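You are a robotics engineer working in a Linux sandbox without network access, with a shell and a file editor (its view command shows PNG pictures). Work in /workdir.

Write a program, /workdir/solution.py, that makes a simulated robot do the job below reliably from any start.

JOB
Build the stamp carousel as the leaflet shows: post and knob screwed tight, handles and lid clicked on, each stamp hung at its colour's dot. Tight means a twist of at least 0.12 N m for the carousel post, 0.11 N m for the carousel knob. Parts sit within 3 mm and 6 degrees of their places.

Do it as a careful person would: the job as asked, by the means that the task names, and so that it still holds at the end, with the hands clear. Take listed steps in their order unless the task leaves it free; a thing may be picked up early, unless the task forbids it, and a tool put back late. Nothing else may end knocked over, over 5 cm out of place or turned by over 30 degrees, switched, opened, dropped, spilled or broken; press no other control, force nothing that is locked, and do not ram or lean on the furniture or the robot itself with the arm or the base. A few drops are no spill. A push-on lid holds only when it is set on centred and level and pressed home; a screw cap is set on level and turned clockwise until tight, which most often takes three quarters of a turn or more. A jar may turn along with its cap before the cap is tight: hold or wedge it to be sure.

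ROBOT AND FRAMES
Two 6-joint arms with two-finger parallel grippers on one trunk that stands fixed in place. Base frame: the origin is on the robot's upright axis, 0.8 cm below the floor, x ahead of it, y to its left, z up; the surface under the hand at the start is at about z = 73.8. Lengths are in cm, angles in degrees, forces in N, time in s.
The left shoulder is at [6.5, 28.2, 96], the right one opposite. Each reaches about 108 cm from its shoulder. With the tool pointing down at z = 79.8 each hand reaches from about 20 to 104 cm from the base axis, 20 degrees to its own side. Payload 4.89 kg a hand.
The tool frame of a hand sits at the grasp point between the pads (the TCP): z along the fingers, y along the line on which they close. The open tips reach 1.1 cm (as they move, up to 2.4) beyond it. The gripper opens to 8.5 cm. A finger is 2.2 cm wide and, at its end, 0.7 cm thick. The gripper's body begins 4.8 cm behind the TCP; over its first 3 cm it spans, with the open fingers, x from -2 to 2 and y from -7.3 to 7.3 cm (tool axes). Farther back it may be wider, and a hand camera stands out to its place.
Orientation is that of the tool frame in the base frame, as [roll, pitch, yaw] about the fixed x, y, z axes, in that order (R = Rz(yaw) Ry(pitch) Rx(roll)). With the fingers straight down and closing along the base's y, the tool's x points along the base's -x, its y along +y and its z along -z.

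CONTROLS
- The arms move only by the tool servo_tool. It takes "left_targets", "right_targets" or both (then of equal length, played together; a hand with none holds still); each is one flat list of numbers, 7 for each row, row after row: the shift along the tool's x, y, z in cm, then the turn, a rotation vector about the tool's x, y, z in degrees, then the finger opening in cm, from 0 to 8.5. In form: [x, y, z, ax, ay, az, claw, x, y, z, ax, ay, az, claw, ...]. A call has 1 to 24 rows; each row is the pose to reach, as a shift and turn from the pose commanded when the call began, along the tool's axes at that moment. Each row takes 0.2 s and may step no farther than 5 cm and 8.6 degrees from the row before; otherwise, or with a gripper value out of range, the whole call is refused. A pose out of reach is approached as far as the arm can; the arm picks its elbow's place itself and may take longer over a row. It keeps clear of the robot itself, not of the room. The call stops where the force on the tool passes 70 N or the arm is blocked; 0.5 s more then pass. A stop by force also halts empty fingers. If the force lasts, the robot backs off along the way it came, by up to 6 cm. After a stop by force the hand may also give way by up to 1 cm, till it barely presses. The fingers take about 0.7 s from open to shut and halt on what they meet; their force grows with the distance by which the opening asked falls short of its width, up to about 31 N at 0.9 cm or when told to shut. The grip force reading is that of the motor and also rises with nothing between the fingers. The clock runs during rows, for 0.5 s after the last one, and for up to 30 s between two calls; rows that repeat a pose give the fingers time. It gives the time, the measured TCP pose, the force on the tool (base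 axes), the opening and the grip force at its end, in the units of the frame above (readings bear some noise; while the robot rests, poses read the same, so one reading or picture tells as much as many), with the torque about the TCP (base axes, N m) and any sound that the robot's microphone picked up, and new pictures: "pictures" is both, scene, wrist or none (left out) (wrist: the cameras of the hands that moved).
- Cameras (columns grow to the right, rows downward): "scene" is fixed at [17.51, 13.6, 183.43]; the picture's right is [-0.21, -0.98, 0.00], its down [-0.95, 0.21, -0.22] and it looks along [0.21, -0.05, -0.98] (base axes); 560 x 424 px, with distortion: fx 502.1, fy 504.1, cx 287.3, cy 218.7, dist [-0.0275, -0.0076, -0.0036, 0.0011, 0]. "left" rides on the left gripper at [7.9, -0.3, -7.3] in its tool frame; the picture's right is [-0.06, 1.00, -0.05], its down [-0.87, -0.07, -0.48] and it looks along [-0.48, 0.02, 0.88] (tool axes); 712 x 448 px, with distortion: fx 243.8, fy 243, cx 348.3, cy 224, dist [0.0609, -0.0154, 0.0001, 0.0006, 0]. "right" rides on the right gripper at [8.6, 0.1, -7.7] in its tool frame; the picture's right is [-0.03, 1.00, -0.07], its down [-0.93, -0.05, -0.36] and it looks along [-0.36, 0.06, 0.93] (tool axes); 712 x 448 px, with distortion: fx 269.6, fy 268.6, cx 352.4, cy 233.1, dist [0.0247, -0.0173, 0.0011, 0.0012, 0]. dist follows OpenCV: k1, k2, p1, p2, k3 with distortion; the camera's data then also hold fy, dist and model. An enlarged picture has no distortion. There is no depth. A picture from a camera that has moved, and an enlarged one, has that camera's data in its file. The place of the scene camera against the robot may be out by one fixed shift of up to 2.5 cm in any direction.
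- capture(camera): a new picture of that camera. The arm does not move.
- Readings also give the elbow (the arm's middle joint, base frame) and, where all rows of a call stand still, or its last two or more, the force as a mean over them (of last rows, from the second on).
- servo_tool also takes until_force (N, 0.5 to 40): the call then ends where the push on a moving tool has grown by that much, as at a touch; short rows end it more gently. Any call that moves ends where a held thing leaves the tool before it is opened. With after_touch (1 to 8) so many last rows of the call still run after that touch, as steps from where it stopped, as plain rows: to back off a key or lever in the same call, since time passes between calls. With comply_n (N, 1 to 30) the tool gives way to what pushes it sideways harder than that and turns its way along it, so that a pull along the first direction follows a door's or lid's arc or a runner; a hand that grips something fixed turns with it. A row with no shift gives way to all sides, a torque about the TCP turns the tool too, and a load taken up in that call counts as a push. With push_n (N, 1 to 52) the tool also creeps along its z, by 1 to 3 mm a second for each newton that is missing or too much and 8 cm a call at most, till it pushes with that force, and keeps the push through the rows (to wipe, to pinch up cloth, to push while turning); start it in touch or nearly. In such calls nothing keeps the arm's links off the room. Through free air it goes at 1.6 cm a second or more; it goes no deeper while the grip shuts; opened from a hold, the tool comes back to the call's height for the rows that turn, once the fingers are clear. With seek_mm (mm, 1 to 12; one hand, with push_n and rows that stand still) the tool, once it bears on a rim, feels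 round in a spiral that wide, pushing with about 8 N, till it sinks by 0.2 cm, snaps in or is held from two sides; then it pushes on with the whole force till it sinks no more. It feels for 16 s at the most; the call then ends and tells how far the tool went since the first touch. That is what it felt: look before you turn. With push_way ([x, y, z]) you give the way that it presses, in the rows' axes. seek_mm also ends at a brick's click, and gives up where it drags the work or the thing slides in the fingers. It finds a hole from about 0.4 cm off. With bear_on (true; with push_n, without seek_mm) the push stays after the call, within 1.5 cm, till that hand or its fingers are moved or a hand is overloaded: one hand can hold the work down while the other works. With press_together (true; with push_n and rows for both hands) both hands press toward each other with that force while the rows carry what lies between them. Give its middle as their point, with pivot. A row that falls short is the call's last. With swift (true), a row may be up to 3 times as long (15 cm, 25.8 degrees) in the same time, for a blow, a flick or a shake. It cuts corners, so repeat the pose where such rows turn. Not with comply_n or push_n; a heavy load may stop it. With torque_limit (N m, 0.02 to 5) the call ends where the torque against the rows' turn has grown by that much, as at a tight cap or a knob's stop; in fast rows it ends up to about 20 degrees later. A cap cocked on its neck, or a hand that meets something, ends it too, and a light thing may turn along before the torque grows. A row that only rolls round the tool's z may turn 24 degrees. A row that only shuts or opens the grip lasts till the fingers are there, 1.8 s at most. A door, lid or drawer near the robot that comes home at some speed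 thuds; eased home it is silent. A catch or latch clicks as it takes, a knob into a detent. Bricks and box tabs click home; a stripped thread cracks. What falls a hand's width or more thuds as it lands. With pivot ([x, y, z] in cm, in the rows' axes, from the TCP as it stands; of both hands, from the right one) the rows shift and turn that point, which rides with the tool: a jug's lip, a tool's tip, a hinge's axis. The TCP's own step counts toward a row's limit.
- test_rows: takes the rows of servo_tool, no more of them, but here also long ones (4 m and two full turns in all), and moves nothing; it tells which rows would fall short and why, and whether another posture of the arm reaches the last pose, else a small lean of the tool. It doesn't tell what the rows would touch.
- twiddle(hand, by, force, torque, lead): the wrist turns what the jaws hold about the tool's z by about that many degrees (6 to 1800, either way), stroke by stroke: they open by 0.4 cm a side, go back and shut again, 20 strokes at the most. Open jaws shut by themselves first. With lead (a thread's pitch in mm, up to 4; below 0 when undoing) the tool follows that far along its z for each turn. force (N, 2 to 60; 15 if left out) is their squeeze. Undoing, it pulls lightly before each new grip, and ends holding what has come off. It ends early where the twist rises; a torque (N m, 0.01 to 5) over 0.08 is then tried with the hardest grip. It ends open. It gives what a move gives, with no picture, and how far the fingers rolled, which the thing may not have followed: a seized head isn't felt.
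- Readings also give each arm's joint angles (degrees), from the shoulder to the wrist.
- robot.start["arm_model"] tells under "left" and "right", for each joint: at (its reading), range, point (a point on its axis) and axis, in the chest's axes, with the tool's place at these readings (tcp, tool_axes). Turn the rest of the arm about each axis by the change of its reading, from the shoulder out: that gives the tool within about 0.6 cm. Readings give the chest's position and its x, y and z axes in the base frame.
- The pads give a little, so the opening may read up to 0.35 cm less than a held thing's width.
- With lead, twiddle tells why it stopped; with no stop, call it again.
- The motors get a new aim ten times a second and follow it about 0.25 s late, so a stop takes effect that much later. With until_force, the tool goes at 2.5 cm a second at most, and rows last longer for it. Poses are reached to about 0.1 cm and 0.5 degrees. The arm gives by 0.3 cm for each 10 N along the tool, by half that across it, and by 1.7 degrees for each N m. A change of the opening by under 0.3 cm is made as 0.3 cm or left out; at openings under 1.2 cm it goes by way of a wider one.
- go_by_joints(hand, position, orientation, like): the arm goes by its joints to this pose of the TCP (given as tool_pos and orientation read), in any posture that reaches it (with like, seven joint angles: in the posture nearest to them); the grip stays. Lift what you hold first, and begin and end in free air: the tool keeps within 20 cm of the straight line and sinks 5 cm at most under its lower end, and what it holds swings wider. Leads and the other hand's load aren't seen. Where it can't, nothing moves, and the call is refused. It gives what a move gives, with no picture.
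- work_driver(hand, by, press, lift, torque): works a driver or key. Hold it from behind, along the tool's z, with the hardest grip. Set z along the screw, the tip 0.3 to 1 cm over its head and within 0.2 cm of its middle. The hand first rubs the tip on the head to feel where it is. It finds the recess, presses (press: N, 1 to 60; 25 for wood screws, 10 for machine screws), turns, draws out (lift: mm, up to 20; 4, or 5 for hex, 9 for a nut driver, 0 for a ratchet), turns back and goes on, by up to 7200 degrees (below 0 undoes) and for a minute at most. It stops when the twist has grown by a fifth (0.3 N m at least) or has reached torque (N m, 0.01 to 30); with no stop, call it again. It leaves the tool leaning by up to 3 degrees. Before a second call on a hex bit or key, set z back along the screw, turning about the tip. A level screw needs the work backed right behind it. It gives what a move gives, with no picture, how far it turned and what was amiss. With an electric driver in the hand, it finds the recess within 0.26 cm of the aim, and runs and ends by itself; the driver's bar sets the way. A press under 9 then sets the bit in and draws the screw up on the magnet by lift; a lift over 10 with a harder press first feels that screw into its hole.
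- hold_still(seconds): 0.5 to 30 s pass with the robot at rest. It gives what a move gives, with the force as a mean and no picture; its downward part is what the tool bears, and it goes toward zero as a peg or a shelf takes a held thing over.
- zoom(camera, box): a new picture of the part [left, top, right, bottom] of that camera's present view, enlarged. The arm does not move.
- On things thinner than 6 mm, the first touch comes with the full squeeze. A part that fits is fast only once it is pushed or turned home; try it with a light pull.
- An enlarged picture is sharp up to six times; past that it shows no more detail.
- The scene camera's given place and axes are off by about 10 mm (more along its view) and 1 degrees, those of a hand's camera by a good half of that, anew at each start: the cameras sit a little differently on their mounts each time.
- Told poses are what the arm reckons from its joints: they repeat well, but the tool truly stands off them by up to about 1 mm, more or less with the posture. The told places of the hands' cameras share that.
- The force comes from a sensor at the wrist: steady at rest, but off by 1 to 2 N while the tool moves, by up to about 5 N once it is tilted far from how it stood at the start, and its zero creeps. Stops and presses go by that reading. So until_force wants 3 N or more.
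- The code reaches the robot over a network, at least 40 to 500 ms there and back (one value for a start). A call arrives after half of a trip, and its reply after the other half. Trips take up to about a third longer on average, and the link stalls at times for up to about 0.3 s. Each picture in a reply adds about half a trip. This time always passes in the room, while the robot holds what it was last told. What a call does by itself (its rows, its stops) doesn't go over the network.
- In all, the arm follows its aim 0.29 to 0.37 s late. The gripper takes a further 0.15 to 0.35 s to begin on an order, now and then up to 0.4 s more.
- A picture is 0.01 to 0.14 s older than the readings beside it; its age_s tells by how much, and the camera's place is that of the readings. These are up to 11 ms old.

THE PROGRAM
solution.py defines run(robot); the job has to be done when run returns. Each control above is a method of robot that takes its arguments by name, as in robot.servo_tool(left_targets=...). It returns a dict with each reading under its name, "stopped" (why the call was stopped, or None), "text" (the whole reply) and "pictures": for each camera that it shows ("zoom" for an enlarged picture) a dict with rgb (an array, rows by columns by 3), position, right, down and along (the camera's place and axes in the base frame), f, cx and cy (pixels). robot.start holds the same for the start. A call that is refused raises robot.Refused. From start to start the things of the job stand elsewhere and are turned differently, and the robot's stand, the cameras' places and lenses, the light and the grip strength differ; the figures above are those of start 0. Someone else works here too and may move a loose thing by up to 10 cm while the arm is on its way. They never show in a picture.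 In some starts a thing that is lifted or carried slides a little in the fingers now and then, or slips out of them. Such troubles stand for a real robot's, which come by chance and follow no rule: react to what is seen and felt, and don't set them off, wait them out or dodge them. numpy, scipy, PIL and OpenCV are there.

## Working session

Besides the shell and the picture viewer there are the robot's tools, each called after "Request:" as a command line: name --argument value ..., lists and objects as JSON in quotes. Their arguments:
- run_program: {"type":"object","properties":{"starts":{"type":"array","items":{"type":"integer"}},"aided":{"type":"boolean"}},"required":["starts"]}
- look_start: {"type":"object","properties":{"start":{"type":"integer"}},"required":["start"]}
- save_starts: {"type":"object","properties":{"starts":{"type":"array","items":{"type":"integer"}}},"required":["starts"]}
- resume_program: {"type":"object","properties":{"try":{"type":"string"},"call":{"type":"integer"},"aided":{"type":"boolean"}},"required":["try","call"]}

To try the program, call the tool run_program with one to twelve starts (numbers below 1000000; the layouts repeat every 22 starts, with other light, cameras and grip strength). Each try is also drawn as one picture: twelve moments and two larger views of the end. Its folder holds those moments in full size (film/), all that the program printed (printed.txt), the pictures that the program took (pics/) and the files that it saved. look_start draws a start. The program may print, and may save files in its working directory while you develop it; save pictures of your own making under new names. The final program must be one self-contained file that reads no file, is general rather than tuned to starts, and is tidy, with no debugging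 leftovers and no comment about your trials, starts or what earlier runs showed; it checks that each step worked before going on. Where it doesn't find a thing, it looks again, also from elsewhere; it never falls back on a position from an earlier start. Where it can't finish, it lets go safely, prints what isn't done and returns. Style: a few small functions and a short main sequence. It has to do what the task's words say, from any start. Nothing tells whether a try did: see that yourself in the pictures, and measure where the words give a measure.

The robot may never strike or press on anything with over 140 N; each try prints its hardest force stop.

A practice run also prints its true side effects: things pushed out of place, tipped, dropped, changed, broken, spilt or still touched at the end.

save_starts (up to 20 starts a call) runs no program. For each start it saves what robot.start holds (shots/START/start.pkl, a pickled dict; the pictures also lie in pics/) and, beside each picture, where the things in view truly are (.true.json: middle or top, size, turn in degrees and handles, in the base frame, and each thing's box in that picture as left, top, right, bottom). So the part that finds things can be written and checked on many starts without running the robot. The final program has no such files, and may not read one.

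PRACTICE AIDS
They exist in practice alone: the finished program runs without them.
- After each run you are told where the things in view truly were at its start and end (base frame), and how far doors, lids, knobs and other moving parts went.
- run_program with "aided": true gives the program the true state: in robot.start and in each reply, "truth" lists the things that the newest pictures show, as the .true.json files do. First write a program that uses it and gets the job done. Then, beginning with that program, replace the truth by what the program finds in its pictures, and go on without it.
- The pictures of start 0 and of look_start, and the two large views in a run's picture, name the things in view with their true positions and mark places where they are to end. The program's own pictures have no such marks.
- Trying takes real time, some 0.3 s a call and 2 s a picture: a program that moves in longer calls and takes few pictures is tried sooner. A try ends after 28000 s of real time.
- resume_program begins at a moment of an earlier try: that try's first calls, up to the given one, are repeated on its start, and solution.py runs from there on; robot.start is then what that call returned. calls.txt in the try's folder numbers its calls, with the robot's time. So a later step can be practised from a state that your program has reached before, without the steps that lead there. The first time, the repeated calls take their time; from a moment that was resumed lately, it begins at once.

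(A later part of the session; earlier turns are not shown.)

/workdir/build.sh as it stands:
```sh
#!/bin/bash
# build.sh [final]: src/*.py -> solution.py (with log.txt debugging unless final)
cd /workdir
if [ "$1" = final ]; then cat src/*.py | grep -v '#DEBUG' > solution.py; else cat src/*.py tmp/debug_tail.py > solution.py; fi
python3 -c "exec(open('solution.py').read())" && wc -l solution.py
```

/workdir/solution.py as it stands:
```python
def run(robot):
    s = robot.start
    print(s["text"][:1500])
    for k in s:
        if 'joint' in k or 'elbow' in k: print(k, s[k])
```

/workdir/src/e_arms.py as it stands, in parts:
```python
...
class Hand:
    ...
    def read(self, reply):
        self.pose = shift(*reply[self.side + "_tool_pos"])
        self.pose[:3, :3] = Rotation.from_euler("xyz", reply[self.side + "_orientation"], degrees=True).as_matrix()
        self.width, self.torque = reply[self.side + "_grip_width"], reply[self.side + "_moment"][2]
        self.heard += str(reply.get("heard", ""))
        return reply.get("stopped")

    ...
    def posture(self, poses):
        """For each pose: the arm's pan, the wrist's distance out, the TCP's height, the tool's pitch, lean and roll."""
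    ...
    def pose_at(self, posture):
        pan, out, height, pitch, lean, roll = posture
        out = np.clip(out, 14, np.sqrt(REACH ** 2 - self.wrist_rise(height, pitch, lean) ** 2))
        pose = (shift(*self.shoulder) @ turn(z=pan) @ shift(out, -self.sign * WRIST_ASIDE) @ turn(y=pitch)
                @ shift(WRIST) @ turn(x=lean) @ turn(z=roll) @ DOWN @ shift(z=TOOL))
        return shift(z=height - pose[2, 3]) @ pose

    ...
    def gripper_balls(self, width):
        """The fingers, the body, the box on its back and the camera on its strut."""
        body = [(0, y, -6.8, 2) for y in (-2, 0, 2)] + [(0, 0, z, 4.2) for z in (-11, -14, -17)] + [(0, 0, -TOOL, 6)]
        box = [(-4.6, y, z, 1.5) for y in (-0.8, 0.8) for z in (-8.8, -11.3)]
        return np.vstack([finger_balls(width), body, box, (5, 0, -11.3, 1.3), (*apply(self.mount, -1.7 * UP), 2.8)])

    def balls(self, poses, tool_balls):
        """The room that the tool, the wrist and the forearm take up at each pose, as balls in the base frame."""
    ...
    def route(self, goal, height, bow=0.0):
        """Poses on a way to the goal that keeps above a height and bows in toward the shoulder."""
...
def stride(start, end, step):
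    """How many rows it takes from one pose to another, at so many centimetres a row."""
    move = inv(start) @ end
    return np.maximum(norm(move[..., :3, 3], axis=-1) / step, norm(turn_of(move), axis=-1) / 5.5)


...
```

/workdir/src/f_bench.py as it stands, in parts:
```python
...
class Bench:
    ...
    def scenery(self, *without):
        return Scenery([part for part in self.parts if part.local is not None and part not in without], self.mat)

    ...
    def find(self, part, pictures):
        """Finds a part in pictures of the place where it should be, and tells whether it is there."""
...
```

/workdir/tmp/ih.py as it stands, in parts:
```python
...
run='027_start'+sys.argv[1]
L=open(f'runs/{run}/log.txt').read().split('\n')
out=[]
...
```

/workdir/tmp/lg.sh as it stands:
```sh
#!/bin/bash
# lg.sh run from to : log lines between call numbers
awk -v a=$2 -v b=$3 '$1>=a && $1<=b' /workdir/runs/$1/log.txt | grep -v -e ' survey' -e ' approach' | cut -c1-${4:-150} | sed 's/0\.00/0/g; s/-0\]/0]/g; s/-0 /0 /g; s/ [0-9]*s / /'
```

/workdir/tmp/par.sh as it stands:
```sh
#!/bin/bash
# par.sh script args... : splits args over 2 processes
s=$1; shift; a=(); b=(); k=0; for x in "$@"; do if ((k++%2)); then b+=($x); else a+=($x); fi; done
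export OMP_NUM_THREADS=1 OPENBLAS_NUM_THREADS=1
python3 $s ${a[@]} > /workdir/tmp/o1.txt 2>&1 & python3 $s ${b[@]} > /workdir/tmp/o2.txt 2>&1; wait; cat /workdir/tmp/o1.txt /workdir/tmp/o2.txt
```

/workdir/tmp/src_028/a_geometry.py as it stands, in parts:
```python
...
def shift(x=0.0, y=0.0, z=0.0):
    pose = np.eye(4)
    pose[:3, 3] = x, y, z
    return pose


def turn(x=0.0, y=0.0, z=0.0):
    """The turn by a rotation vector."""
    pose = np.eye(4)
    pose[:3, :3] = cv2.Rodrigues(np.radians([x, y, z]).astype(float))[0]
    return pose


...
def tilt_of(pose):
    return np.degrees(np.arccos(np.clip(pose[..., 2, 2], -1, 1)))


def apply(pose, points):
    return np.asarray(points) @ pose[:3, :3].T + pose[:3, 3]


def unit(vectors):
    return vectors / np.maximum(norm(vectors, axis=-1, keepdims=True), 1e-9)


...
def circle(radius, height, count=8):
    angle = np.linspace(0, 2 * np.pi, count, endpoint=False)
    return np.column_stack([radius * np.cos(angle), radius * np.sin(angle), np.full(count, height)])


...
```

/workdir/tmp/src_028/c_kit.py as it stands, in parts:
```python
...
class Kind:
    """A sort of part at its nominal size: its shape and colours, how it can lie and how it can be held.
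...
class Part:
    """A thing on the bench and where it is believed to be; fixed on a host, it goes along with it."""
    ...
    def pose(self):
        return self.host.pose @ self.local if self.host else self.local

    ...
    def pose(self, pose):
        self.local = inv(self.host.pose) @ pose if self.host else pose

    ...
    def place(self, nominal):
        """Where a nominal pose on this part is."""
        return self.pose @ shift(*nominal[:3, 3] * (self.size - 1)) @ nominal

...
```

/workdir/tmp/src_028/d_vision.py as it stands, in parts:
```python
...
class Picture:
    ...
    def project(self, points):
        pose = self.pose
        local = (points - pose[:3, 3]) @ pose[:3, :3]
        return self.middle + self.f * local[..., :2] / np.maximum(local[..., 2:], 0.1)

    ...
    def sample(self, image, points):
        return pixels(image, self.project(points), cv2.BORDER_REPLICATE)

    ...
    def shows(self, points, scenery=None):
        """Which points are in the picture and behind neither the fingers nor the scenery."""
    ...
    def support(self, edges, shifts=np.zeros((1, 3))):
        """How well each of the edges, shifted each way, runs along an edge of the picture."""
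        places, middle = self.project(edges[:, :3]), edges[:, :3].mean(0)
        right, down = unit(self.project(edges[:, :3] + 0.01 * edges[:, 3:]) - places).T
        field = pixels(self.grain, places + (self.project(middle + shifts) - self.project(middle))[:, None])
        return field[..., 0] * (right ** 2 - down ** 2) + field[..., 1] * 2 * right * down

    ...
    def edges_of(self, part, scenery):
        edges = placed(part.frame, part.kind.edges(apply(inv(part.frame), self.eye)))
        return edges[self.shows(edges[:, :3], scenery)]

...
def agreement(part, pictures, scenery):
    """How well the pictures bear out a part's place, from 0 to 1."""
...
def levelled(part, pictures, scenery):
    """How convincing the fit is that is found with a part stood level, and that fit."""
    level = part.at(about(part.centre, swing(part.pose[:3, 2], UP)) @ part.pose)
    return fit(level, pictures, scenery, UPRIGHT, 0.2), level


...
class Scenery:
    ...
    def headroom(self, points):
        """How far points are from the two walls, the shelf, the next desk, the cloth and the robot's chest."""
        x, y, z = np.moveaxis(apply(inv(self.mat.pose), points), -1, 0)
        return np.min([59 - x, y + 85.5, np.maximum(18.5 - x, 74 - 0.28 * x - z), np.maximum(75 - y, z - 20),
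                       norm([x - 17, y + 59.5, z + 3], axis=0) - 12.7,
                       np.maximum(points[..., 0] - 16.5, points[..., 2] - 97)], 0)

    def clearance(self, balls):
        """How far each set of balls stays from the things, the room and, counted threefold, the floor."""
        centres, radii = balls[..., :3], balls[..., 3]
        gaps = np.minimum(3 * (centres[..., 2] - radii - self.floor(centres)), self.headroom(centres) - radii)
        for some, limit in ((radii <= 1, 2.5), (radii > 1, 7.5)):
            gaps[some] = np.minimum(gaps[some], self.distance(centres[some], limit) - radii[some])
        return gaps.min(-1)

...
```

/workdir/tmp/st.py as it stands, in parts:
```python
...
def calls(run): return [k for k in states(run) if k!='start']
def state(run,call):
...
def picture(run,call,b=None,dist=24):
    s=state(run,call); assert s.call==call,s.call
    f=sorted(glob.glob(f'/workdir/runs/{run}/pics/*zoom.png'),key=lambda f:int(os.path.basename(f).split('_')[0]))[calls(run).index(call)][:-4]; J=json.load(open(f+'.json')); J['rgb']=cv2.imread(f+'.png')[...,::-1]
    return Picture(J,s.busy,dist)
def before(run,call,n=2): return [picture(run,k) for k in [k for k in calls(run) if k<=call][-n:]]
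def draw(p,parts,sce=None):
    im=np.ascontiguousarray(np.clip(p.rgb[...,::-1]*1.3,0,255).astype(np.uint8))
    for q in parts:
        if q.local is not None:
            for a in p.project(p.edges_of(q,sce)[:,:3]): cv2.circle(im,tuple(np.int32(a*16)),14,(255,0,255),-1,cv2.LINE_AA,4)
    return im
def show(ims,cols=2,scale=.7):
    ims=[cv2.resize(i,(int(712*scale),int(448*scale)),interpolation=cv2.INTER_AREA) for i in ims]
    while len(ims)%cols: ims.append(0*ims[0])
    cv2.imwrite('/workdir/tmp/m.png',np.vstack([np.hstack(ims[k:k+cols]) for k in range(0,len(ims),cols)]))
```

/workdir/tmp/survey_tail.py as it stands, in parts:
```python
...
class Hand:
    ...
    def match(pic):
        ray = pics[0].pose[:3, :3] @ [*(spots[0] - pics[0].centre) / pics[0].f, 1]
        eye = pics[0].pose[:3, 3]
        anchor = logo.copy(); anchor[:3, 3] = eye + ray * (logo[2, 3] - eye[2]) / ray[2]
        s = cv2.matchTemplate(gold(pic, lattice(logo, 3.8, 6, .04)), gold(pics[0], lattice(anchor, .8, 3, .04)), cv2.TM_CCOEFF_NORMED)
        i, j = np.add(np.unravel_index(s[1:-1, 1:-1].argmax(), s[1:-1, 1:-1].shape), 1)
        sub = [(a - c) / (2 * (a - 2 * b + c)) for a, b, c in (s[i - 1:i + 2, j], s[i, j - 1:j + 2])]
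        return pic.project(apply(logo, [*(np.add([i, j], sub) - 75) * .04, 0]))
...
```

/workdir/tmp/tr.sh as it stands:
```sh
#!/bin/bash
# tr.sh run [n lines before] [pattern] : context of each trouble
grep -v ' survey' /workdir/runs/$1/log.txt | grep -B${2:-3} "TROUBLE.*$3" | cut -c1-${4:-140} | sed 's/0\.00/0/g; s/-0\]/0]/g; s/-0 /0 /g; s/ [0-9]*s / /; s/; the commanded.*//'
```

Request:
resume_program --try "028_start36" --call 818

```text
start 36: the program ran to its end; ended at 2252 s after 0 calls; force stops 0; side effects: none; picture: runs/029_start36/film.png
truly, at the start (base frame, cm): brass bearing middle [31.1, 12.9, 74.1], turned 105.0 degrees; slotted disc middle [49.5, 44.1, 74.6], turned 42.0 degrees; grey collar middle [35.9, 10.2, 74.1], turned 3.0 degrees; red stamp block middle [26.5, -14.7, 74.8], turned -104.0 degrees; orange stamp block middle [25.7, 0.1, 74.8], turned 178.0 degrees; yellow stamp block middle [31.4, -31.3, 74.8], turned -34.0 degrees; green stamp block middle [42.8, -32.6, 74.8], turned 46.0 degrees; blue stamp block middle [32.1, -9.2, 74.8], turned 71.0 degrees; purple stamp block middle [35.8, -32.3, 74.8], turned 124.0 degrees; small ink pad middle [32.1, 25.8, 74.5], turned 175.0 degrees; carousel post middle [52.1, 26.1, 79.4], turned -91.0 degrees; carousel knob middle [31.4, 4.2, 75.0], turned -24.0 degrees; stamp handle middle [56.3, -13.0, 74.7], turned 3.0 degrees; stamp handle middle [55.8, -18.0, 74.6], turned -106.0 degrees; stamp handle middle [64.5, -24.1, 74.1], turned -101.0 degrees; stamp handle middle [46.7, -6.5, 74.7], turned 31.0 degrees
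truly, at the end (base frame, cm): slotted disc middle [45.7, 13.9, 83.6], turned -88.0 degrees; yellow stamp block middle [31.5, -31.3, 74.8], turned -34.0 degrees; carousel post middle [45.7, 13.9, 80.8], turned -142.0 degrees; carousel knob middle [45.7, 13.9, 87.1], turned 75.0 degrees; stamp handle middle [40.7, 16.6, 82.6], turned -46.0 degrees; stamp handle middle [50.6, 11.3, 82.6], turned -129.0 degrees; stamp handle middle [31.5, -31.3, 78.3], turned 94.0 degrees; stamp handle middle [45.8, 8.3, 82.6], turned -5.0 degrees; stamp handle middle [45.4, 19.6, 82.6], turned 109.0 degrees; stamp handle middle [40.9, 10.9, 82.6], turned -15.0 degrees; ink pad lid middle [31.4, 43.7, 74.1], turned 41.0 degrees; teal t-shirt middle [59.5, -49.2, 77.1], its own corners (two of the hem, then the upper outer ends) [[73.2, -53.1, 73.2], [59.5, -51.1, 73.1], [67.8, -41.3, 73.2], [66.7, -56.9, 73.1]], the middle of its top edge [45.5, -48.8, 73.9], 13% lying open; stamp kit board middle [40.1, 8.8, 73.9], turned -88.0 degrees; carousel foot middle [45.9, 9.0, 75.0], turned -88.0 degrees
time: 2252.1
left_tool_pos: [32.16, -30.57, 85.61]
left_orientation: [180.0, 0.0, -179.9]
left_ft_force: [0.1, -0.6, -0.7]
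left_moment: [0.11, -0.01, 0.01]
left_grip_width: 0.0
left_finger_force: 27.6
left_joint angles: [60.2, 45.3, 0.0, 68.9, 114.2, 89.9, 60.3]
left_elbow: [20.4, 15.5, 125.9]
left hand out of reach, approached as far as the arm can: row 1 (row 1: the arm would meet the robot's body; short by 0.0 cm and 0.0 degrees)
right_tool_pos: [34.03, -45.05, 111.9]
right_orientation: [-179.9, -0.1, -179.9]
right_ft_force: [0.3, 0.3, -0.1]
right_moment: [-0.09, 0.02, -0.02]
right_grip_width: 3.47
right_finger_force: 0.1
right_joint angles: [-34.4, -34.4, 0.0, 117.0, 82.5, 90.1, -34.5]
right_elbow: [-13.41, -27.81, 131.08]
left joints allow a turn about the tool's z of: [230.0, 0.0]
chest position: [-0.02, -0.01, 96.0]
chest axes: [[1.0, 0.0, 0.0], [0.0, 1.0, 0.0], [0.0, 0.0, 1.0]]
left_joint angles [60.2, 45.3, 0.0, 68.9, 114.2, 89.9, 60.3]
left_elbow [20.4, 15.5, 125.9]
right_joint angles [-34.4, -34.4, 0.0, 117.0, 82.5, 90.1, -34.5]
right_elbow [-13.41, -27.81, 131.08]
left joints allow a turn about the tool's z of [230.0, 0.0]
```

```bash
cd /workdir && ./build.sh; tmp/tr.sh 028_start20 2 "no clear" | head -30; echo; tmp/tr.sh 028_start18 4 "fell short"; echo; tmp/tr.sh 028_start17 5 "no way" | head -24;  grep -h "seated? handle 0\.[0-4]" runs/02[3-8]*/log.txt
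```

```text
1693 solution.py
579 plan handle right 6.71 8 2.24 1.10 [[9, 72, 77, 50, 5, 16.0], [-0, 30, 81, 34, 32, 142.0]]
583 find purple 0.62 [32.06 -14.49 75.66] 1.96 moved [0.02 0.05 2.22] ERR[0.06 0.01 -0.04] t0
583 TROUBLE no clear way for the right hand 
--
592 plan handle right 7.64 8 2.24 1.10 [[9, 72, 77, 50, 5, 16.0], [-0, 31, 81, 34, 31, 142.0]]
596 find purple 0.63 [32.06 -14.49 75.61] 0.33 moved [0.02 0.02 0.48] ERR[0.06 0.01 -0.09] t0
596 TROUBLE no clear way for the right hand 
--
605 plan handle right 10.23 8 2.24 1.10 [[9, 72, 77, 50, 5, 16.0], [-0, 31, 81, 34, 32, 142.0]]
609 find purple 0.64 [32.06 -14.49 75.62] 1.18 moved [0.02 0 1.21] ERR[0.06 0.01 -0.08] t0
609 TROUBLE no clear way for the right hand 
--
618 seated? handle 28.51 -3.69 92.97
618 plan handle left 6.19 28 2.24 1.10 [[-30, 78, 77, 24, -23, -139.0], [-27, 59, 79, 60, 3, -1.0]]
620 TROUBLE no clear way for the left hand 
--
632 seated? handle 28.53 -3.76 93.45
632 plan handle left 7.20 53 2.24 1.10 [[-30, 78, 77, 25, -23, -139.0], [-27, 59, 79, 60, 3, -1.0]]
634 TROUBLE no clear way for the left hand 
--
646 seated? handle 28.54 -3.79 93.19
646 plan handle left 10.25 73 2.24 1.10 [[-30, 78, 77, 24, -23, -139.0], [-27, 59, 79, 60, 3, -1.0]]
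648 TROUBLE no clear way for the left hand 

617 find handle 0.51 [73.31 -12.60 75.53] 83.30 moved [0.04 0 1.32] ERR[0.01 0 0.13] t84
617 seated? handle 10.53 -3.39 83.30
617 plan handle right 3.51 5 2.31 1.10 [[11, 81, 77, 38, 6, -8.0], [20, 39, 81, -45, -6, -6.0]]
621 find purple 0.64 [63.06 -10.28 75.60] 0.56 moved [0.03 0.01 0.57] ERR[-0.04 0.02 0] t0
622 TROUBLE the right arm fell short 
--
631 find handle 0.52 [73.29 -12.59 75.50] 83.49 moved [0.02 0.04 0.19] ERR[-0.01 0.01 0.10] t84
631 seated? handle 10.49 -3.42 83.49
631 plan handle right 4.52 5 2.31 1.10 [[11, 81, 77, 38, 6, -8.0], [20, 39, 81, -45, -6, -6.0]]
635 find purple 0.65 [63.07 -10.28 75.62] 2.06 moved [0.02 0 2.07] ERR[-0.03 0.02 0.02] t0
636 TROUBLE the right arm fell short 

351 find red 0.58 [60.45 -34.56 74.09] 1.35 moved [0.39 -0.16 143.62] ERR[-0.05 0.04 -0.11] t0
351 seated? handle 17.59 -2.92 79.15
351 plan handle right 7.20 31 2.22 1.10 [[-7, 45, 77, -41, -3, 39.0], [-4, 66, 80, 45, -5, 5.0]]
355 find handle 0.55 [77.92 -38.30 74.01] 83.67 moved [0.38 0.30 7.70] ERR[-8.58 -13.30 0.01] t84
355 seated? handle 17.88 -3.22 83.67
355 TROUBLE there is no way to take hold of the handle 
--
684 DONE purple stamp
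688 find yellow 0.63 [60.80 -0.80 74.73] 0.49 moved [0.05 0.12 3.16] ERR[-0.10 -0.10 0.03] t0
688 seated? handle 41.22 -3.90 83.67
695 find handle 0.53 [77.92 -38.30 73.93] 83.62 moved [0 0.08 0.12] ERR[2.82 -50.80 -8.17] t0
695 seated? handle 41.22 -3.98 83.62
695 TROUBLE there is no way to take hold of the handle 
700 find yellow 0.66 [60.86 -0.73 74.66] 2.03 moved [0.09 0.07 2.05] ERR[-0.04 -0.03 -0.04] t0
700 seated? handle 41.29 -3.91 83.62
705 find handle 0.36 [77.92 -38.29 73.98] 83.47 moved [0.01 -0.06 0.16] ERR[2.82 -50.79 -8.12] t0
705 seated? handle 41.28 -3.85 83.47
705 TROUBLE there is no way to take hold of the handle 
710 find yellow 0.63 [60.85 -0.73 74.65] 1.09 moved [0.03 0.01 1.21] ERR[-0.05 -0.03 -0.05] t0
710 seated? handle 41.27 -3.87 83.47
714 find handle 0.36 [77.92 -38.28 73.97] 83.59 moved [0.02 0.01 0.13] ERR[2.82 -50.78 -8.13] t0
714 seated? handle 41.26 -3.88 83.59
714 TROUBLE there is no way to take hold of the handle 
720 find yellow 0.65 [60.80 -0.73 74.66] 0.19 moved [0.04 0.01 0.35] ERR[-0.10 -0.03 -0.04] t0
826 2262s seated? handle 0.03 0.17 0.00
```

```bash
cd /workdir && cat > tmp/q.py <<'E'
exec(open('tmp/st.py').read())
run='028_start17'
ims=[]
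b=state(run,695); h=b['handle']; print(apply(inv(b.mat.pose),h.centre), b.scenery().headroom(h.centre))
for p in before(run,695): ims.append(draw(p,[h]))
ims.append(cv2.imread(f'runs/{run}/pics/'+sorted(os.listdir(f'runs/{run}/pics'))[0]) if 0 else None); ims.pop()
sv=[c for c in calls(run) if c<130][-8:]
for c in sv:
    p=picture(run,c)
    if p.shows(h.centre): ims.append(draw(p,[h]))
show(ims[:4],2,.75)
E
python3 tmp/q.py
```

```text
[  9.81 -48.87   0.49] 0.5989194646530489
```

View /workdir/tmp/m.png

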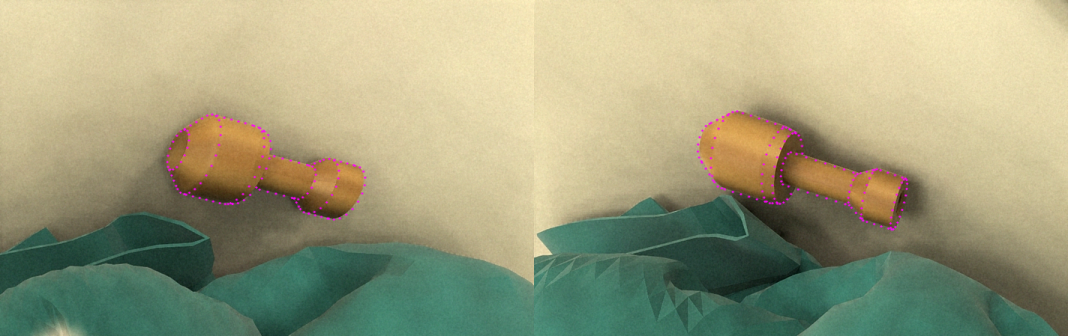

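```bash
cd /workdir && cat > tmp/q.py <<'E'
exec(open('tmp/st.py').read())
def explain(b,hand,goal,part=None):
    sce=b.scenery(part); balls=hand.gripper_balls(max(hand.width,hand.claw)); low=min(hand.pose[2,3],goal[2,3]); res=[]
    for rise,bow in itertools.product((0, 2, 4, 7, 10, 13, 16, 20, 25, 32, 40), (0, 10, 20)):
        poses=np.array(hand.route(goal,low+rise,bow)); fe=np.minimum(stride(poses,hand.pose,2),stride(poses,goal,2))
        B=hand.balls(poses,balls); c=sce.clearance(B); m=c-np.interp(fe,[0.6,1,3],[-3,.1,1.4]); k=m.argmin()
        j=np.argmin([sce.clearance(B[k:k+1,j:j+1])[0] for j in range(B.shape[1])])
        res.append((round(m[k],2),rise,bow,k,len(poses),round(c[k],2),c[0].round(2),c[-1].round(2),j-len(balls),apply(inv(b.mat.pose),B[k,j,:3]),B[k,j,3]))
    for r in sorted(res,key=first,reverse=True)[:2]: print(*r)
def pose_of(hand,po):
    return hand.pose_at(np.array(po,float))
b=state('028_start36',713); h=b.right; h.pose=shift(z=1)@h.pose@shift(z=-4.5); explain(b,h,pose_of(h,[17,26,84,19,-24,-131]),b['handle'])
b=state('028_start20',583); h=b.right; explain(b,h,pose_of(h,[9,72,77,50,5,16])@shift(z=-4.5),None)
b=state('028_start20',618); print(b.busy.side,b.busy.posture(b.busy.pose)); h=b.busy; explain(b,h,h.parking)
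E
python3 tmp/q.py; tmp/lg.sh 028_start20 610 622; sed -n 617,624p runs/028_start20/calls.txt
```

```text
-1.12 25 0 4 47 0.28 0.45 1.5 -92 [ 33.01 -27.55  20.49] 1.0
-1.12 25 10 4 48 0.28 0.45 1.5 -92 [ 33.01 -27.55  20.49] 1.0
-0.32 2 20 21 25 0.12 1.5 0.39 -7 [ 37.63 -31.36  23.35] 6.0
-0.49 0 20 20 25 0.45 1.5 0.39 -7 [ 34.97 -31.3   22.16] 6.0
right [[ 11.54  61.8   86.01   4.47   5.55 -40.6 ]]
0.1 0 0 4 29 1.5 1.5 1.5 -95 [ 26.7  -32.81  17.12] 1.0
0.1 0 10 4 28 1.5 1.5 1.5 -95 [ 24.72 -31.92  16.45] 1.0
614 find purple 0.66 [32.08 -14.49 75.59] 0.66 moved [0.01 0.03 0.67] ERR[0.08 0.01 -0.11] t0
614 seated? handle 28.52 -3.66 93.38
614 seated? handle 37.41 -3.59 93.60
614 plan handle left 6.22 28 2.24 1.10 [[-30, 78, 77, 25, -23, -139.0], [-27, 59, 79, 60, 3, -1.0]]
618 find handle 0.54 [60.42 -17.54 75.12] 92.97 moved [0.02 0.03 0.41] ERR[0.02 0.06 -0.08] t93
618 seated? handle 28.51 -3.69 92.97
618 plan handle left 6.19 28 2.24 1.10 [[-30, 78, 77, 24, -23, -139.0], [-27, 59, 79, 60, 3, -1.0]]
620 TROUBLE no clear way for the left hand 
617 1826.4 s servo_tool
618 1826.4 s zoom
619 1834.5 s servo_tool
620 1836.7 s servo_tool
621 1838.9 s hold_still
622 1844.6 s servo_tool
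623 1847.2 s servo_tool
624 1847.2 s zoom
```

```bash
cd /workdir && for s in 17 18 20; do grep -v -e survey -e approach runs/028_start$s/log.txt | grep -B9 -A4 "TROUBLE.*does not sit" | grep -v -e "confirm" -e grip| cut -c1-140 | sed 's/0\.00/0/g; s/ [0-9]*s / /'; echo; done; tmp/tr.sh 028_start48 11 "collar"; echo; tmp/tr.sh 028_start48 7 "yellow"; echo; tmp/lg.sh 028_start48 760 860 140 | grep -A45 "plan pad" | head -60
```

```text
636 in hand purple 0.49 [-0.08 -0.01 -0.01] -0.20 ERR[-0.06 0.08 -0.02] t0
640 in hand purple 0.45 [-0.04 -0.01 -0.06] -0.25 ERR[-0.12 -0.08 -0.06] t0
640 slide 0.02 [0.05 0 -0.06] [0.01 -0.05 -0.16]
648 touch purple [-0.08 0 0.20] [0.08 -0.20 0.31]
657 find purple 0.45 [65.68 11.97 81.32] 0.05 moved [0.08 -0.29 3.71] ERR[-0.02 -0.03 0.08] t0
657 seated? purple 0.28 0.08 5.27
657 TROUBLE the purple does not sit as it should 
662 find purple 0.47 [65.70 11.96 81.30] 0.16 moved [0.02 0.02 1.22] ERR[0 -0.03 0.06] t0
662 seated? purple 0.29 0.06 4.30
662 plan purple left 2.52 41 2.22 1.10 [[-15, 55, 85, -0, -0, 20.0], [-15, 55, 85, 0, 0, 16.0]]
666 find disc 0.67 [70.21 14.81 83.13] 0.03 moved [0.19 -0.09 1.38] ERR[-0.09 -0.09 0.03] t0

687 in hand purple 0.48 [-0.01 0.02 0] 0.69 ERR[0 -0.04 0.08] t1
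691 in hand purple 0.45 [0.06 0.01 -0.09] 0.21 ERR[-0.02 -0.08 0.14] t1
691 slide 0.03 [0.07 -0.01 -0.10] [-0.01 -0.48 -0.06]
699 touch purple [-0.05 0.06 0.21] [0.08 -0.21 0.30]
708 find purple 0.46 [76.23 12.21 82.40] 0.35 moved [0.22 -0.02 1.13] ERR[0.03 0.12 -0.02] t0
708 seated? purple 0.41 -0.19 0.81
708 TROUBLE the purple does not sit as it should 
713 find purple 0.50 [76.21 12.17 82.42] 0.49 moved [0.03 -0.01 0.81] ERR[-0 0.08 -0.01] t0
713 seated? purple 0.38 -0.17 1.16
713 plan purple left 3.83 41 2.31 1.10 [[-13, 65, 87, 0, 0, 16.0], [-13, 65, 87, -0, 0, 18.0]]
717 find disc 0.58 [80.77 15.34 84.27] 0.15 moved [0.33 0.21 0.19] ERR[0.07 0.14 -0.03] t0

720 in hand purple 0.43 [-0.01 0.02 -0.03] -0.39 ERR[0.04 -0.02 -0.04] t0
724 in hand purple 0.37 [-0.04 0.02 0] -0.33 ERR[0.08 0.08 -0.01] t1
724 slide 0.01 [-0.03 -0 0.03] [-0.08 0.06 -0.02]
732 touch purple [-0.01 -0.10 0.15] [0.10 -0.14 0.41]
740 find purple 0.50 [49.38 21.31 82.35] 0.15 moved [0.01 -0.27 0.47] ERR[-0.02 0.02 0.09] t0
740 seated? purple 0.24 0.13 0.26
740 TROUBLE the purple does not sit as it should 
745 find purple 0.52 [49.40 21.31 82.36] 0.43 moved [0.02 -0.02 0.58] ERR[0.01 0.02 0.10] t0
745 seated? purple 0.25 0.13 0.12
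745 plan purple left 2.04 34 2.24 1.10 [[-9, 36, 86, -0, 0, -14.0], [-9, 36, 86, -0, 0, -14.0]]
749 find disc 0.63 [54.32 23.38 84.18] 0.20 moved [0.20 -0.13 0.26] ERR[0.02 0.08 0.08] t0

199 in hand collar 0.18 [-0.12 0.02 0.13] -2.81 ERR[-0.03 0.01 0.06] t0
203 in hand collar 0.26 [-0.01 0.04 0.11] -33.61 ERR[-0.05 0.04 0.04] t0
203 slide 0.51 [0.15 0.02 0.06] [-0.01 -30.80 0.02]
204 confirm disc 0.60 [-0.02 0.01 0] 0
205 approach [-0.01 0.06 -0.07] [-0.21 -0.10 0.17]
206 approach [-0.01 -0.02 0.03] [-0.21 -0.10 0.17]
207 touch collar [0.68 -0.03 -1.12] [0.03 1.30 0.14]
208 !! None stopped in row 6 (left hand): it sank and bears again, or is held from two sides
209 touch collar [0.66 -0.01 -1.11] [0.02 1.29 0.75]
210 !! None stopped in row 6 (left hand): it sank and bears again, or is held from two sides
211 touch collar [0.68 0.04 -1.11] [0.04 1.30 0.10]
211 TROUBLE the collar does not go into its place 

765 approach [-0.02 0.05 0.02] [0.10 -0.10 -0.23]
766 approach [0.06 -0.06 0.01] [0.10 -0.10 -0.23]
767 approach [-0.01 0.05 0.01] [-0.30 0.10 0.27]
768 approach [-0.01 0 -0.09] [0.10 -0.10 -0.23]
769 touch yellow [-0.01 -0.02 0.07] [0.02 -0.07 0.27]
778 find yellow 0.39 [58.96 15.08 81.85] 0.80 moved [0.02 -0.24 2.19] ERR[-0.07 -0.03 0.10] t0
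778 seated? yellow 0.24 0.15 1.52
778 TROUBLE the yellow does not sit as it should 

788 plan pad left 3.12 16 7.22 1.10 [[-11, 28, 76, 9, 12, -54.0], [-34, 55, 78, 7, 13, -60.0]]
794 find base 0.60 [53.52 8.17 75.36] 0.43 moved [0.06 -0.02 0.49] 
797 confirm pad 0.69 [-0.03 0.06 -0.01] 0.13
799 confirm pad 0.58 [-0.07 -0.02 -0.02] 0.13
800 grip 7.20 7.22
801 in hand pad 0.62 [-0.08 0.01 0.12] -1.39 ERR[0 -0.02 0] t0
806 in hand pad 0.61 [-0.09 0.01 0.17] -0.92 ERR[0.01 -0.01 -0.07] t0
806 slide 0.06 [-0.01 0.01 0.05] [0.04 0.47 -0.07]
807 confirm base hidden
809 touch pad [0.10 0.05 -0.31] [0.05 0.32 0.15]
810 !! None stopped in row 6 (left hand): it sank and bears again, or is held from two sides; the commanded pose is now th 6 [[0.03, -
811 touch pad [-0.11 0.10 0.02] [0.14 -0.05 0.34]
817 find pad 0.56 [52.98 0.95 75.79] 2.35 moved [0.28 0.42 2.32] ERR[0.08 0.25 -0.41] t0
817 seated? pad 0.28 -0.53 0.18
817 TROUBLE the pad does not sit as it should 
822 find pad 0.53 [53.04 0.89 75.82] 0.26 moved [0.04 -0.09 0.28] ERR[0.14 0.19 -0.38] t0
822 seated? pad 0.28 -0.45 0.05
822 plan pad left 4.38 4 7.22 1.10 [[-34, 55, 77, 7, 13, -60.0], [-34, 55, 78, 7, 13, -60.0]]
826 find base 0.66 [53.52 8.26 75.64] 1.96 moved [0.12 -0.22 1.96] 
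828 confirm pad 0.51 [0.05 -0.15 0.01] 0.12
832 confirm pad 0.37 [-0.01 0.01 0] 0.53
833 grip 8.00 7.22
833 TROUBLE the fingers did not close on the pad as they should 
840 find pad 0.45 [53.09 0.81 75.69] 1.01 moved [0.23 0.13 1.18] ERR[0.29 0.21 -0.51] t0
840 seated? pad 0.27 -0.56 0.40
840 plan pad right 5.38 4 7.22 1.10 [[25, 48, 77, -8, 13, 59.0], [25, 47, 78, -8, 13, 59.0]]
847 find pad 0.50 [52.89 0.87 75.63] 0.95 moved [0.23 0.03 0.96] ERR[0.09 0.27 -0.57] t0
847 plan pad right 4.30 3 7.22 1.10 [[25, 48, 77, -8, 13, 58.0], [25, 47, 78, -8, 13, 59.0]]
851 find base 0.68 [53.46 8.15 75.29] 0.78 moved [0.08 0.09 0.96] 
853 confirm pad 0.34 [-0.13 -0.01 0.04] 0.14
856 confirm pad 0.24 [-0.24 0.02 0.07] 1.38
857 grip 8.03 7.22
857 TROUBLE the fingers did not close on the pad as they should 
```

```bash
cd /workdir && tmp/lg.sh 028_start48 858 905 140 | head -22; cat > tmp/q.py <<'E'
exec(open('tmp/st.py').read())
run='028_start48'
b=state(run,817); pad=b['pad']; P=before(run,817); sce=b.scenery(pad); ims=[]
true=pad.at(b.base.place(FRAME))
ims+=[draw(p,[true],sce) for p in P]
print(agreement(true,P,sce), levelled(true,P,sce)[0], levelled(true,P,sce)[1].off(true.pose), pad.off(true.pose))
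b.find(pad,P)
ims+=[draw(p,[pad],sce) for p in P]
ims=[np.uint8(255*(i/255.)**.6)[60:388,96:616] for i in ims]
show(ims,2,.8)
E
python3 tmp/q.py
```

```text
864 find pad 0.57 [52.74 0.54 75.99] 1.51 moved [0.72 -0.34 1.86] ERR[-0.16 -0.06 -0.21] t0
864 seated? pad 0.21 -0.02 0.15
864 DONE ink pad
870 find lid 0.73 [45.94 43.74 74.65] 1.60 moved [0.06 -0.18 1.93] 
870 seated? lid 43.75 -2.16 35.12
870 plan lid left 1.61 4 7.40 1.10 [[22, 28, 76, 0, -0, 98.0], [-29, 51, 78, -0, 0, 114.0]]
875 find pad 0.50 [52.91 0.60 76.15] 1.67 moved [0.20 -0.10 1.67] ERR[0.01 0 -0.05] t0
878 confirm lid 0.72 [0.05 -0.02 0] 0.04
880 confirm lid 0.63 [0.06 0.02 0] 0.09
881 grip 7.32 7.40
882 in hand lid 0.80 [-0.19 0.01 0.26] 0 
887 in hand lid 0.56 [-0.18 0.01 0.25] -0.12 
887 slide 0.01 [0.01 0 -0.01] [0.01 -0.12 0]
888 confirm pad 0.55 [-0.11 -0.05 0] 0.15
890 touch lid [0.05 0.02 -0.69] [0.05 0.69 0.37]
891 !! None stopped in row 6 (left hand): it sank and bears again, or is held from two sides; the commanded pose is now th 6 [[0.07, -
892 touch lid [0.15 -0.11 -0.33] [0.19 0.33 0.32]
898 confirm lid 0.66 [0.09 0.09 0] 0.07
901 !! snap None 22 []
0.407309254280235 0.4360324241921315 (np.float64(0.029895424097474026), np.float64(-0.042608080951112015), np.float64(0.16260651485872749)) (np.float64(0.1359841685484696), np.float64(-0.0495823511486293), np.float64(0.34306169183253077))
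find pad 0.56 [52.98  0.95 75.79] 2.34 moved (np.float64(0.28227727988309814), np.float64(0.42082068344285517), np.float64(2.3085906182631537)) 
```

View /workdir/tmp/m.png

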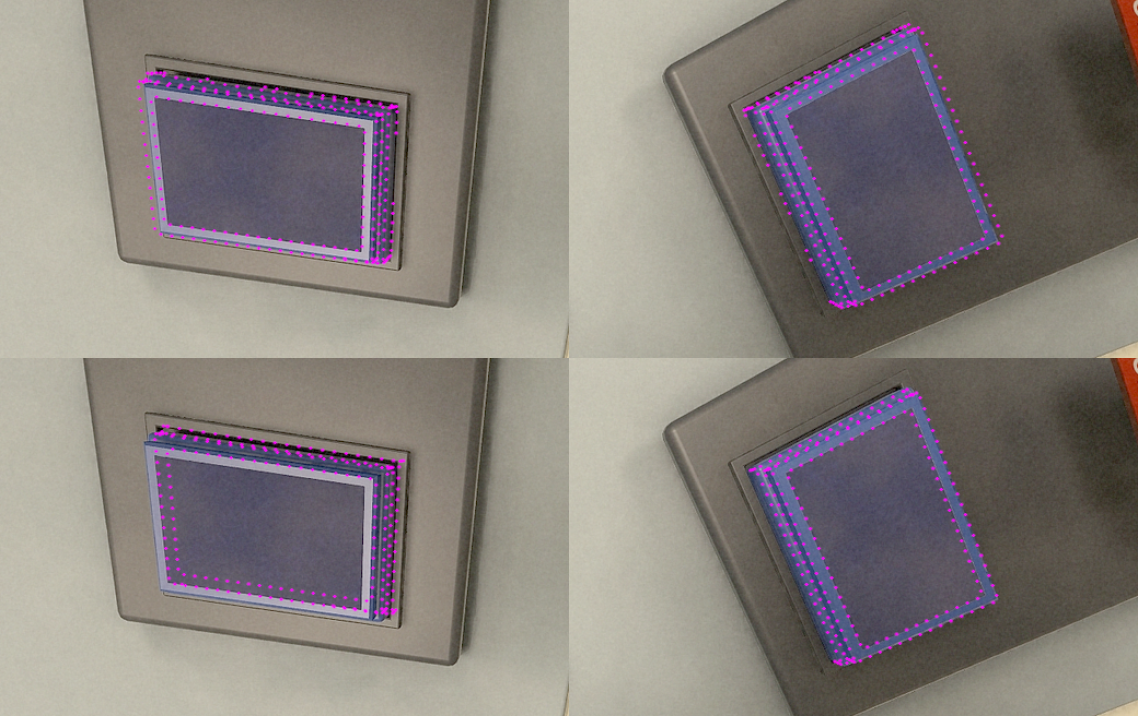

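```bash
cd /workdir && cat > tmp/q.py <<'E'
exec(open('tmp/st.py').read())
run='028_start48'
ims=[]
for c in (817,822,840,847,864,875):
    b=state(run,c); pad=b['pad']; P=before(run,c); sce=b.scenery(pad)
    T=[t for t in b.truth if t[0]=='small ink pad'][0]
    g=pad.at(shift(*T[1])@turn(z=T[3])@shift(z=-.9*pad.size)); a=agreement(g,P,sce); s=fit(g,P,sce,UPRIGHT,.15); print(c,T[1],round(a,2),round(s,2),g.centre-T[1], 'angle',np.degrees(np.arccos(unit(P[0].eye-g.centre)@unit(P[1].eye-g.centre))).round())
    if c==817:
        for p in P:
            im=cv2.resize(np.uint8(255*(p.rgb[...,::-1]/255.)**.5),None,fx=3,fy=3,interpolation=cv2.INTER_CUBIC)
            e=p.edges_of(g,sce); sup=p.support(e)[0]
            raw=im.copy()
            for a,s in zip(p.project(e[:,:3]),sup): cv2.circle(im,tuple(np.int32(a*3+1)),2,(0,255,0) if s>.4 else (0,0,255),-1)
            m=np.int32(p.project(g.centre)*3); sl=np.s_[max(m[1]-370,0):m[1]+370,m[0]-588:m[0]+588]
            ims+=[raw[sl],im[sl]]
show(ims,2,1)
E
python3 tmp/q.py
```

```text
817 [52.9, 0.7, 76.2] 0.41 0.44 [-0.06  0.05  0.02] angle 47.0
822 [52.9, 0.7, 76.2] 0.37 0.37 [-0.06  0.02 -0.01] angle 51.0
840 [52.8, 0.6, 76.2] 0.34 0.43 [-0.02  0.07  0.02] angle 51.0
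847 [52.8, 0.6, 76.2] 0.43 0.46 [ 0.03  0.06 -0.02] angle 50.0
864 [52.9, 0.6, 76.2] 0.52 0.53 [-0.05 -0.02 -0.04] angle 51.0
875 [52.9, 0.6, 76.2] 0.45 0.47 [ 0.02 -0.01  0.04] angle 48.0
```

View /workdir/tmp/m.png

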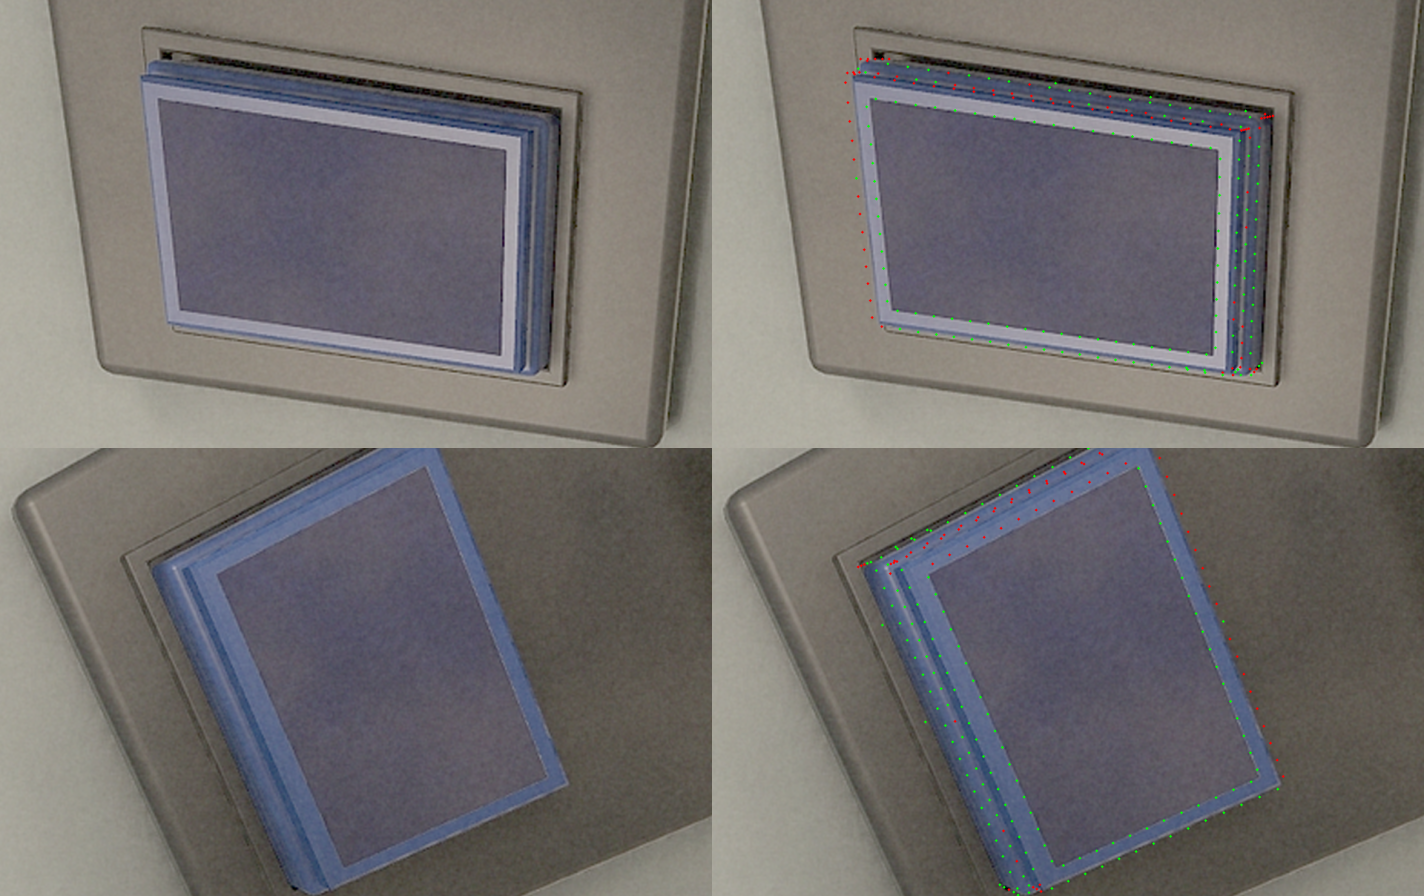

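```bash
cd /workdir && cat > tmp/tomo.py <<'E'
exec(open('tmp/st.py').read())
import re
def events(name,runs):
    for run in runs:
        run=os.path.basename(run)
        if not os.path.exists(f'runs/{run}/log.txt'): continue
        for l in open(f'runs/{run}/log.txt'):
            m=re.match(rf'(\d+) \d+s find {name} ',l)
            if m: yield run,int(m[1])
RUNS=sorted(glob.glob('runs/02[78]_*'))
def tomo(data,axis,us,zs,half):
    acc=np.zeros((len(zs),len(us))); n=0
    for g,P in data:
        for p in P:
            eye=apply(inv(g.frame),p.eye); s=np.sign(eye[axis])
            gy,gx=np.gradient(p.log,axis=(0,1)); G=np.sqrt((gx**2+gy**2).sum(-1)).astype(np.float32); G=G/(G+.04)
            for s in (-1,1):
                for t in np.linspace(-half,half,9):
                    pts=np.zeros((len(zs),len(us),3)); pts[...,axis]=s*us[None]; pts[...,1-axis]=t; pts[...,2]=zs[:,None]
                    acc+=p.sample(G,apply(g.frame,pts)); n+=1
    return acc/n
def plot(A,us,zs):
    im=cv2.applyColorMap(np.uint8(255*(A-A.min())/(A.max()-A.min())),cv2.COLORMAP_TURBO)[::-1]; k=3
    im=cv2.resize(im,None,fx=k,fy=k)
    for u in np.arange(np.ceil(us[0]*5)/5,us[-1],.2):
        x=int((u-us[0])*100*k); cv2.line(im,(x,0),(x,2000),(0,0,0),1); cv2.putText(im,'%.1f'%u,(x+2,12),0,.4,(255,255,255))
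    for z in np.arange(np.ceil(zs[0]*5)/5,zs[-1],.2):
        y=int((zs[-1]-z)*100*k); cv2.line(im,(0,y),(2000,y),(0,0,0),1); cv2.putText(im,'%.1f'%z,(0,y-2),0,.4,(255,255,255))
    return im
E
cat > tmp/q.py <<'E'
exec(open('tmp/tomo.py').read())
K=Kind([Box(4.25,6.62,1.8,1.8),Box(3.68,6.05,1.8,1.8)],PAD.paint,period=180)
data=[];E=[]
for run,c in events('pad',RUNS):
    b=state(run,c); pad=b['pad']; P=before(run,c); sce=b.scenery(pad)
    T=[t for t in b.truth if t[0]=='small ink pad']
    if not T or T[0][2]>1: continue
    T=T[0]; g=Part('pad',K,pad.size,shift(*T[1])@turn(z=T[3])@shift(z=-.9*pad.size)); s=fit(g,P,sce,UPRIGHT,.15)
    E.append([s,*(g.pose[:3,3]+.9*pad.size*UP-T[1])])
    if s>.45: data.append((g,P))
    for p in P: p.__dict__.pop('grain',0)
E=np.array(E); print(len(E),len(data),np.median(E,0),E.std(0))
zs=np.arange(-.1,2.1,.01); ims=[]
for axis,us,half in ((0,np.arange(1.6,2.8,.01),2.6),(1,np.arange(2.8,4,.01),1.5)):
    ims.append(plot(tomo(data,axis,us,zs,half),us,zs))
cv2.imwrite('tmp/m.png',np.hstack(ims))
E
python3 tmp/q.py
```

```text
63 63 [ 0.72 -0.01  0.01  0.01] [0.05 0.05 0.06 0.05]
```

View /workdir/tmp/m.png

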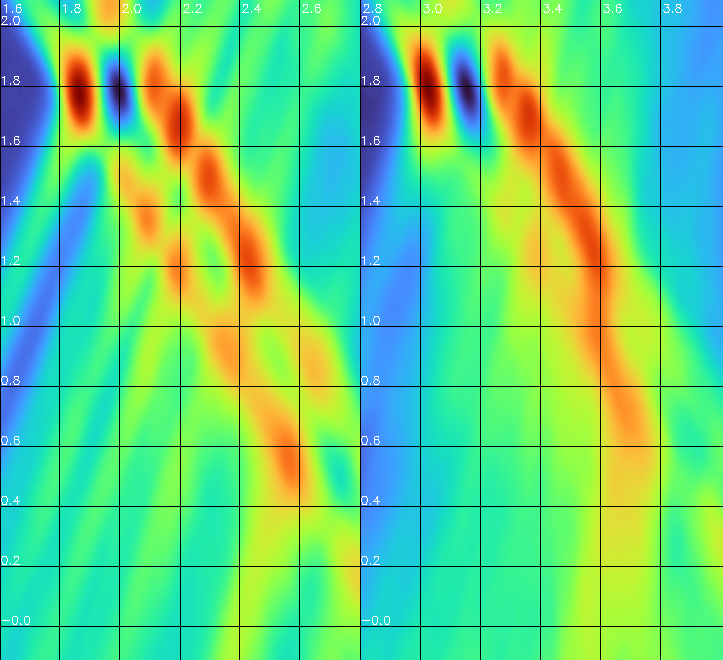

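```bash
cd /workdir && cat > tmp/q.py <<'E'
exec(open('tmp/tomo.py').read())
VERBOSE[0]=0
ink=Box(3.72,6.05,1.8,1.8)
M={'0':PAD.solids,
'1':[Box(4.8,7.15,0,1.12), Box(4.4,6.73,1.12,1.67), Box(4.22,6.56,1.8,1.8), ink],
'2':[Box(4.8,7.15,0,1.12), Box(4.26,6.6,1.12,1.8), ink],
'3':[Box(4.8,7.15,0,1.12), Box(4.26,6.6,1.12,1.8), ink, ink]}
for key in sys.argv[1:]:
    K=Kind(M[key],PAD.paint,period=180,lying=PAD.rests[1:],grips=PAD.grips); E=[]; N=[]
    for run,c in events('pad',RUNS):
        b=state(run,c); pad=b['pad']; P=before(run,c); pad.kind=K
        T=[t for t in b.truth if t[0]=='small ink pad']
        if not T or norm(pad.centre-T[0][1])>3: continue
        ok=b.find(pad,P); E.append([agreement(pad,P,b.scenery(pad)),*(pad.centre-T[0][1]),tilt_of(pad.pose),T[0][2]]); N.append((run,c))
    E=np.array(E); d=norm(E[:,1:4],axis=1)
    print(key,len(E),np.median(E,0),E.std(0),np.quantile(d,[.5,.9,.95,1]))
    for k in np.argsort(-d)[:3]: print('   ',N[k],E[k])
E
time tmp/par.sh tmp/q.py 0 1 2 3
```

```text
Still running in the background as job /tmp/bash_jobs.1000/b7610e0ec087 (pid 30861).
```

```bash
cat /tmp/bash_jobs.1000/b7610e0ec087/stdout
```

```text
0 65 [ 0.59 -0.    0.02 -0.05  0.    0.  ] [0.07 0.08 0.08 0.14 0.   1.05] [0.11 0.23 0.51 0.66]
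    ('028_start48', 840) [ 0.45  0.32  0.21 -0.54  0.    0.  ]
    ('028_start48', 847) [ 0.49  0.09  0.25 -0.55  0.    0.  ]
    ('027_start16', 820) [ 0.52  0.19  0.13 -0.5   0.    0.  ]
2 65 [ 0.64 -0.01  0.01 -0.    0.    0.  ] [0.07 0.06 0.07 0.07 0.82 1.05] [0.08 0.18 0.21 0.39]
    ('028_start48', 864) [ 0.52 -0.17 -0.16 -0.31  0.    0.  ]
    ('028_start48', 847) [ 0.48 -0.08  0.21 -0.3   0.    0.  ]
    ('028_start48', 840) [ 0.44  0.18  0.06 -0.16  0.    0.  ]
1 65 [ 0.66 -0.01  0.01  0.    0.    0.  ] [0.07 0.06 0.06 0.07 0.77 1.05] [0.08 0.17 0.19 0.34]
    ('028_start48', 864) [ 0.53  0.03  0.08 -0.33  0.    0.  ]
    ('028_start48', 840) [ 0.44 -0.29  0.1   0.07  0.    0.  ]
    ('028_start48', 822) [ 0.51  0.11  0.16 -0.21  0.    0.  ]
3 65 [ 0.68 -0.01  0.01 -0.    0.    0.  ] [0.06 0.06 0.06 0.06 0.97 1.05] [0.08 0.16 0.19 0.36]
    ('028_start48', 864) [ 0.51 -0.08 -0.17 -0.3   0.    0.  ]
    ('028_start48', 840) [0.5  0.29 0.04 0.07 0.   0.  ]
    ('028_start18', 865) [0.7  0.08 0.17 0.   0.   0.  ]
```

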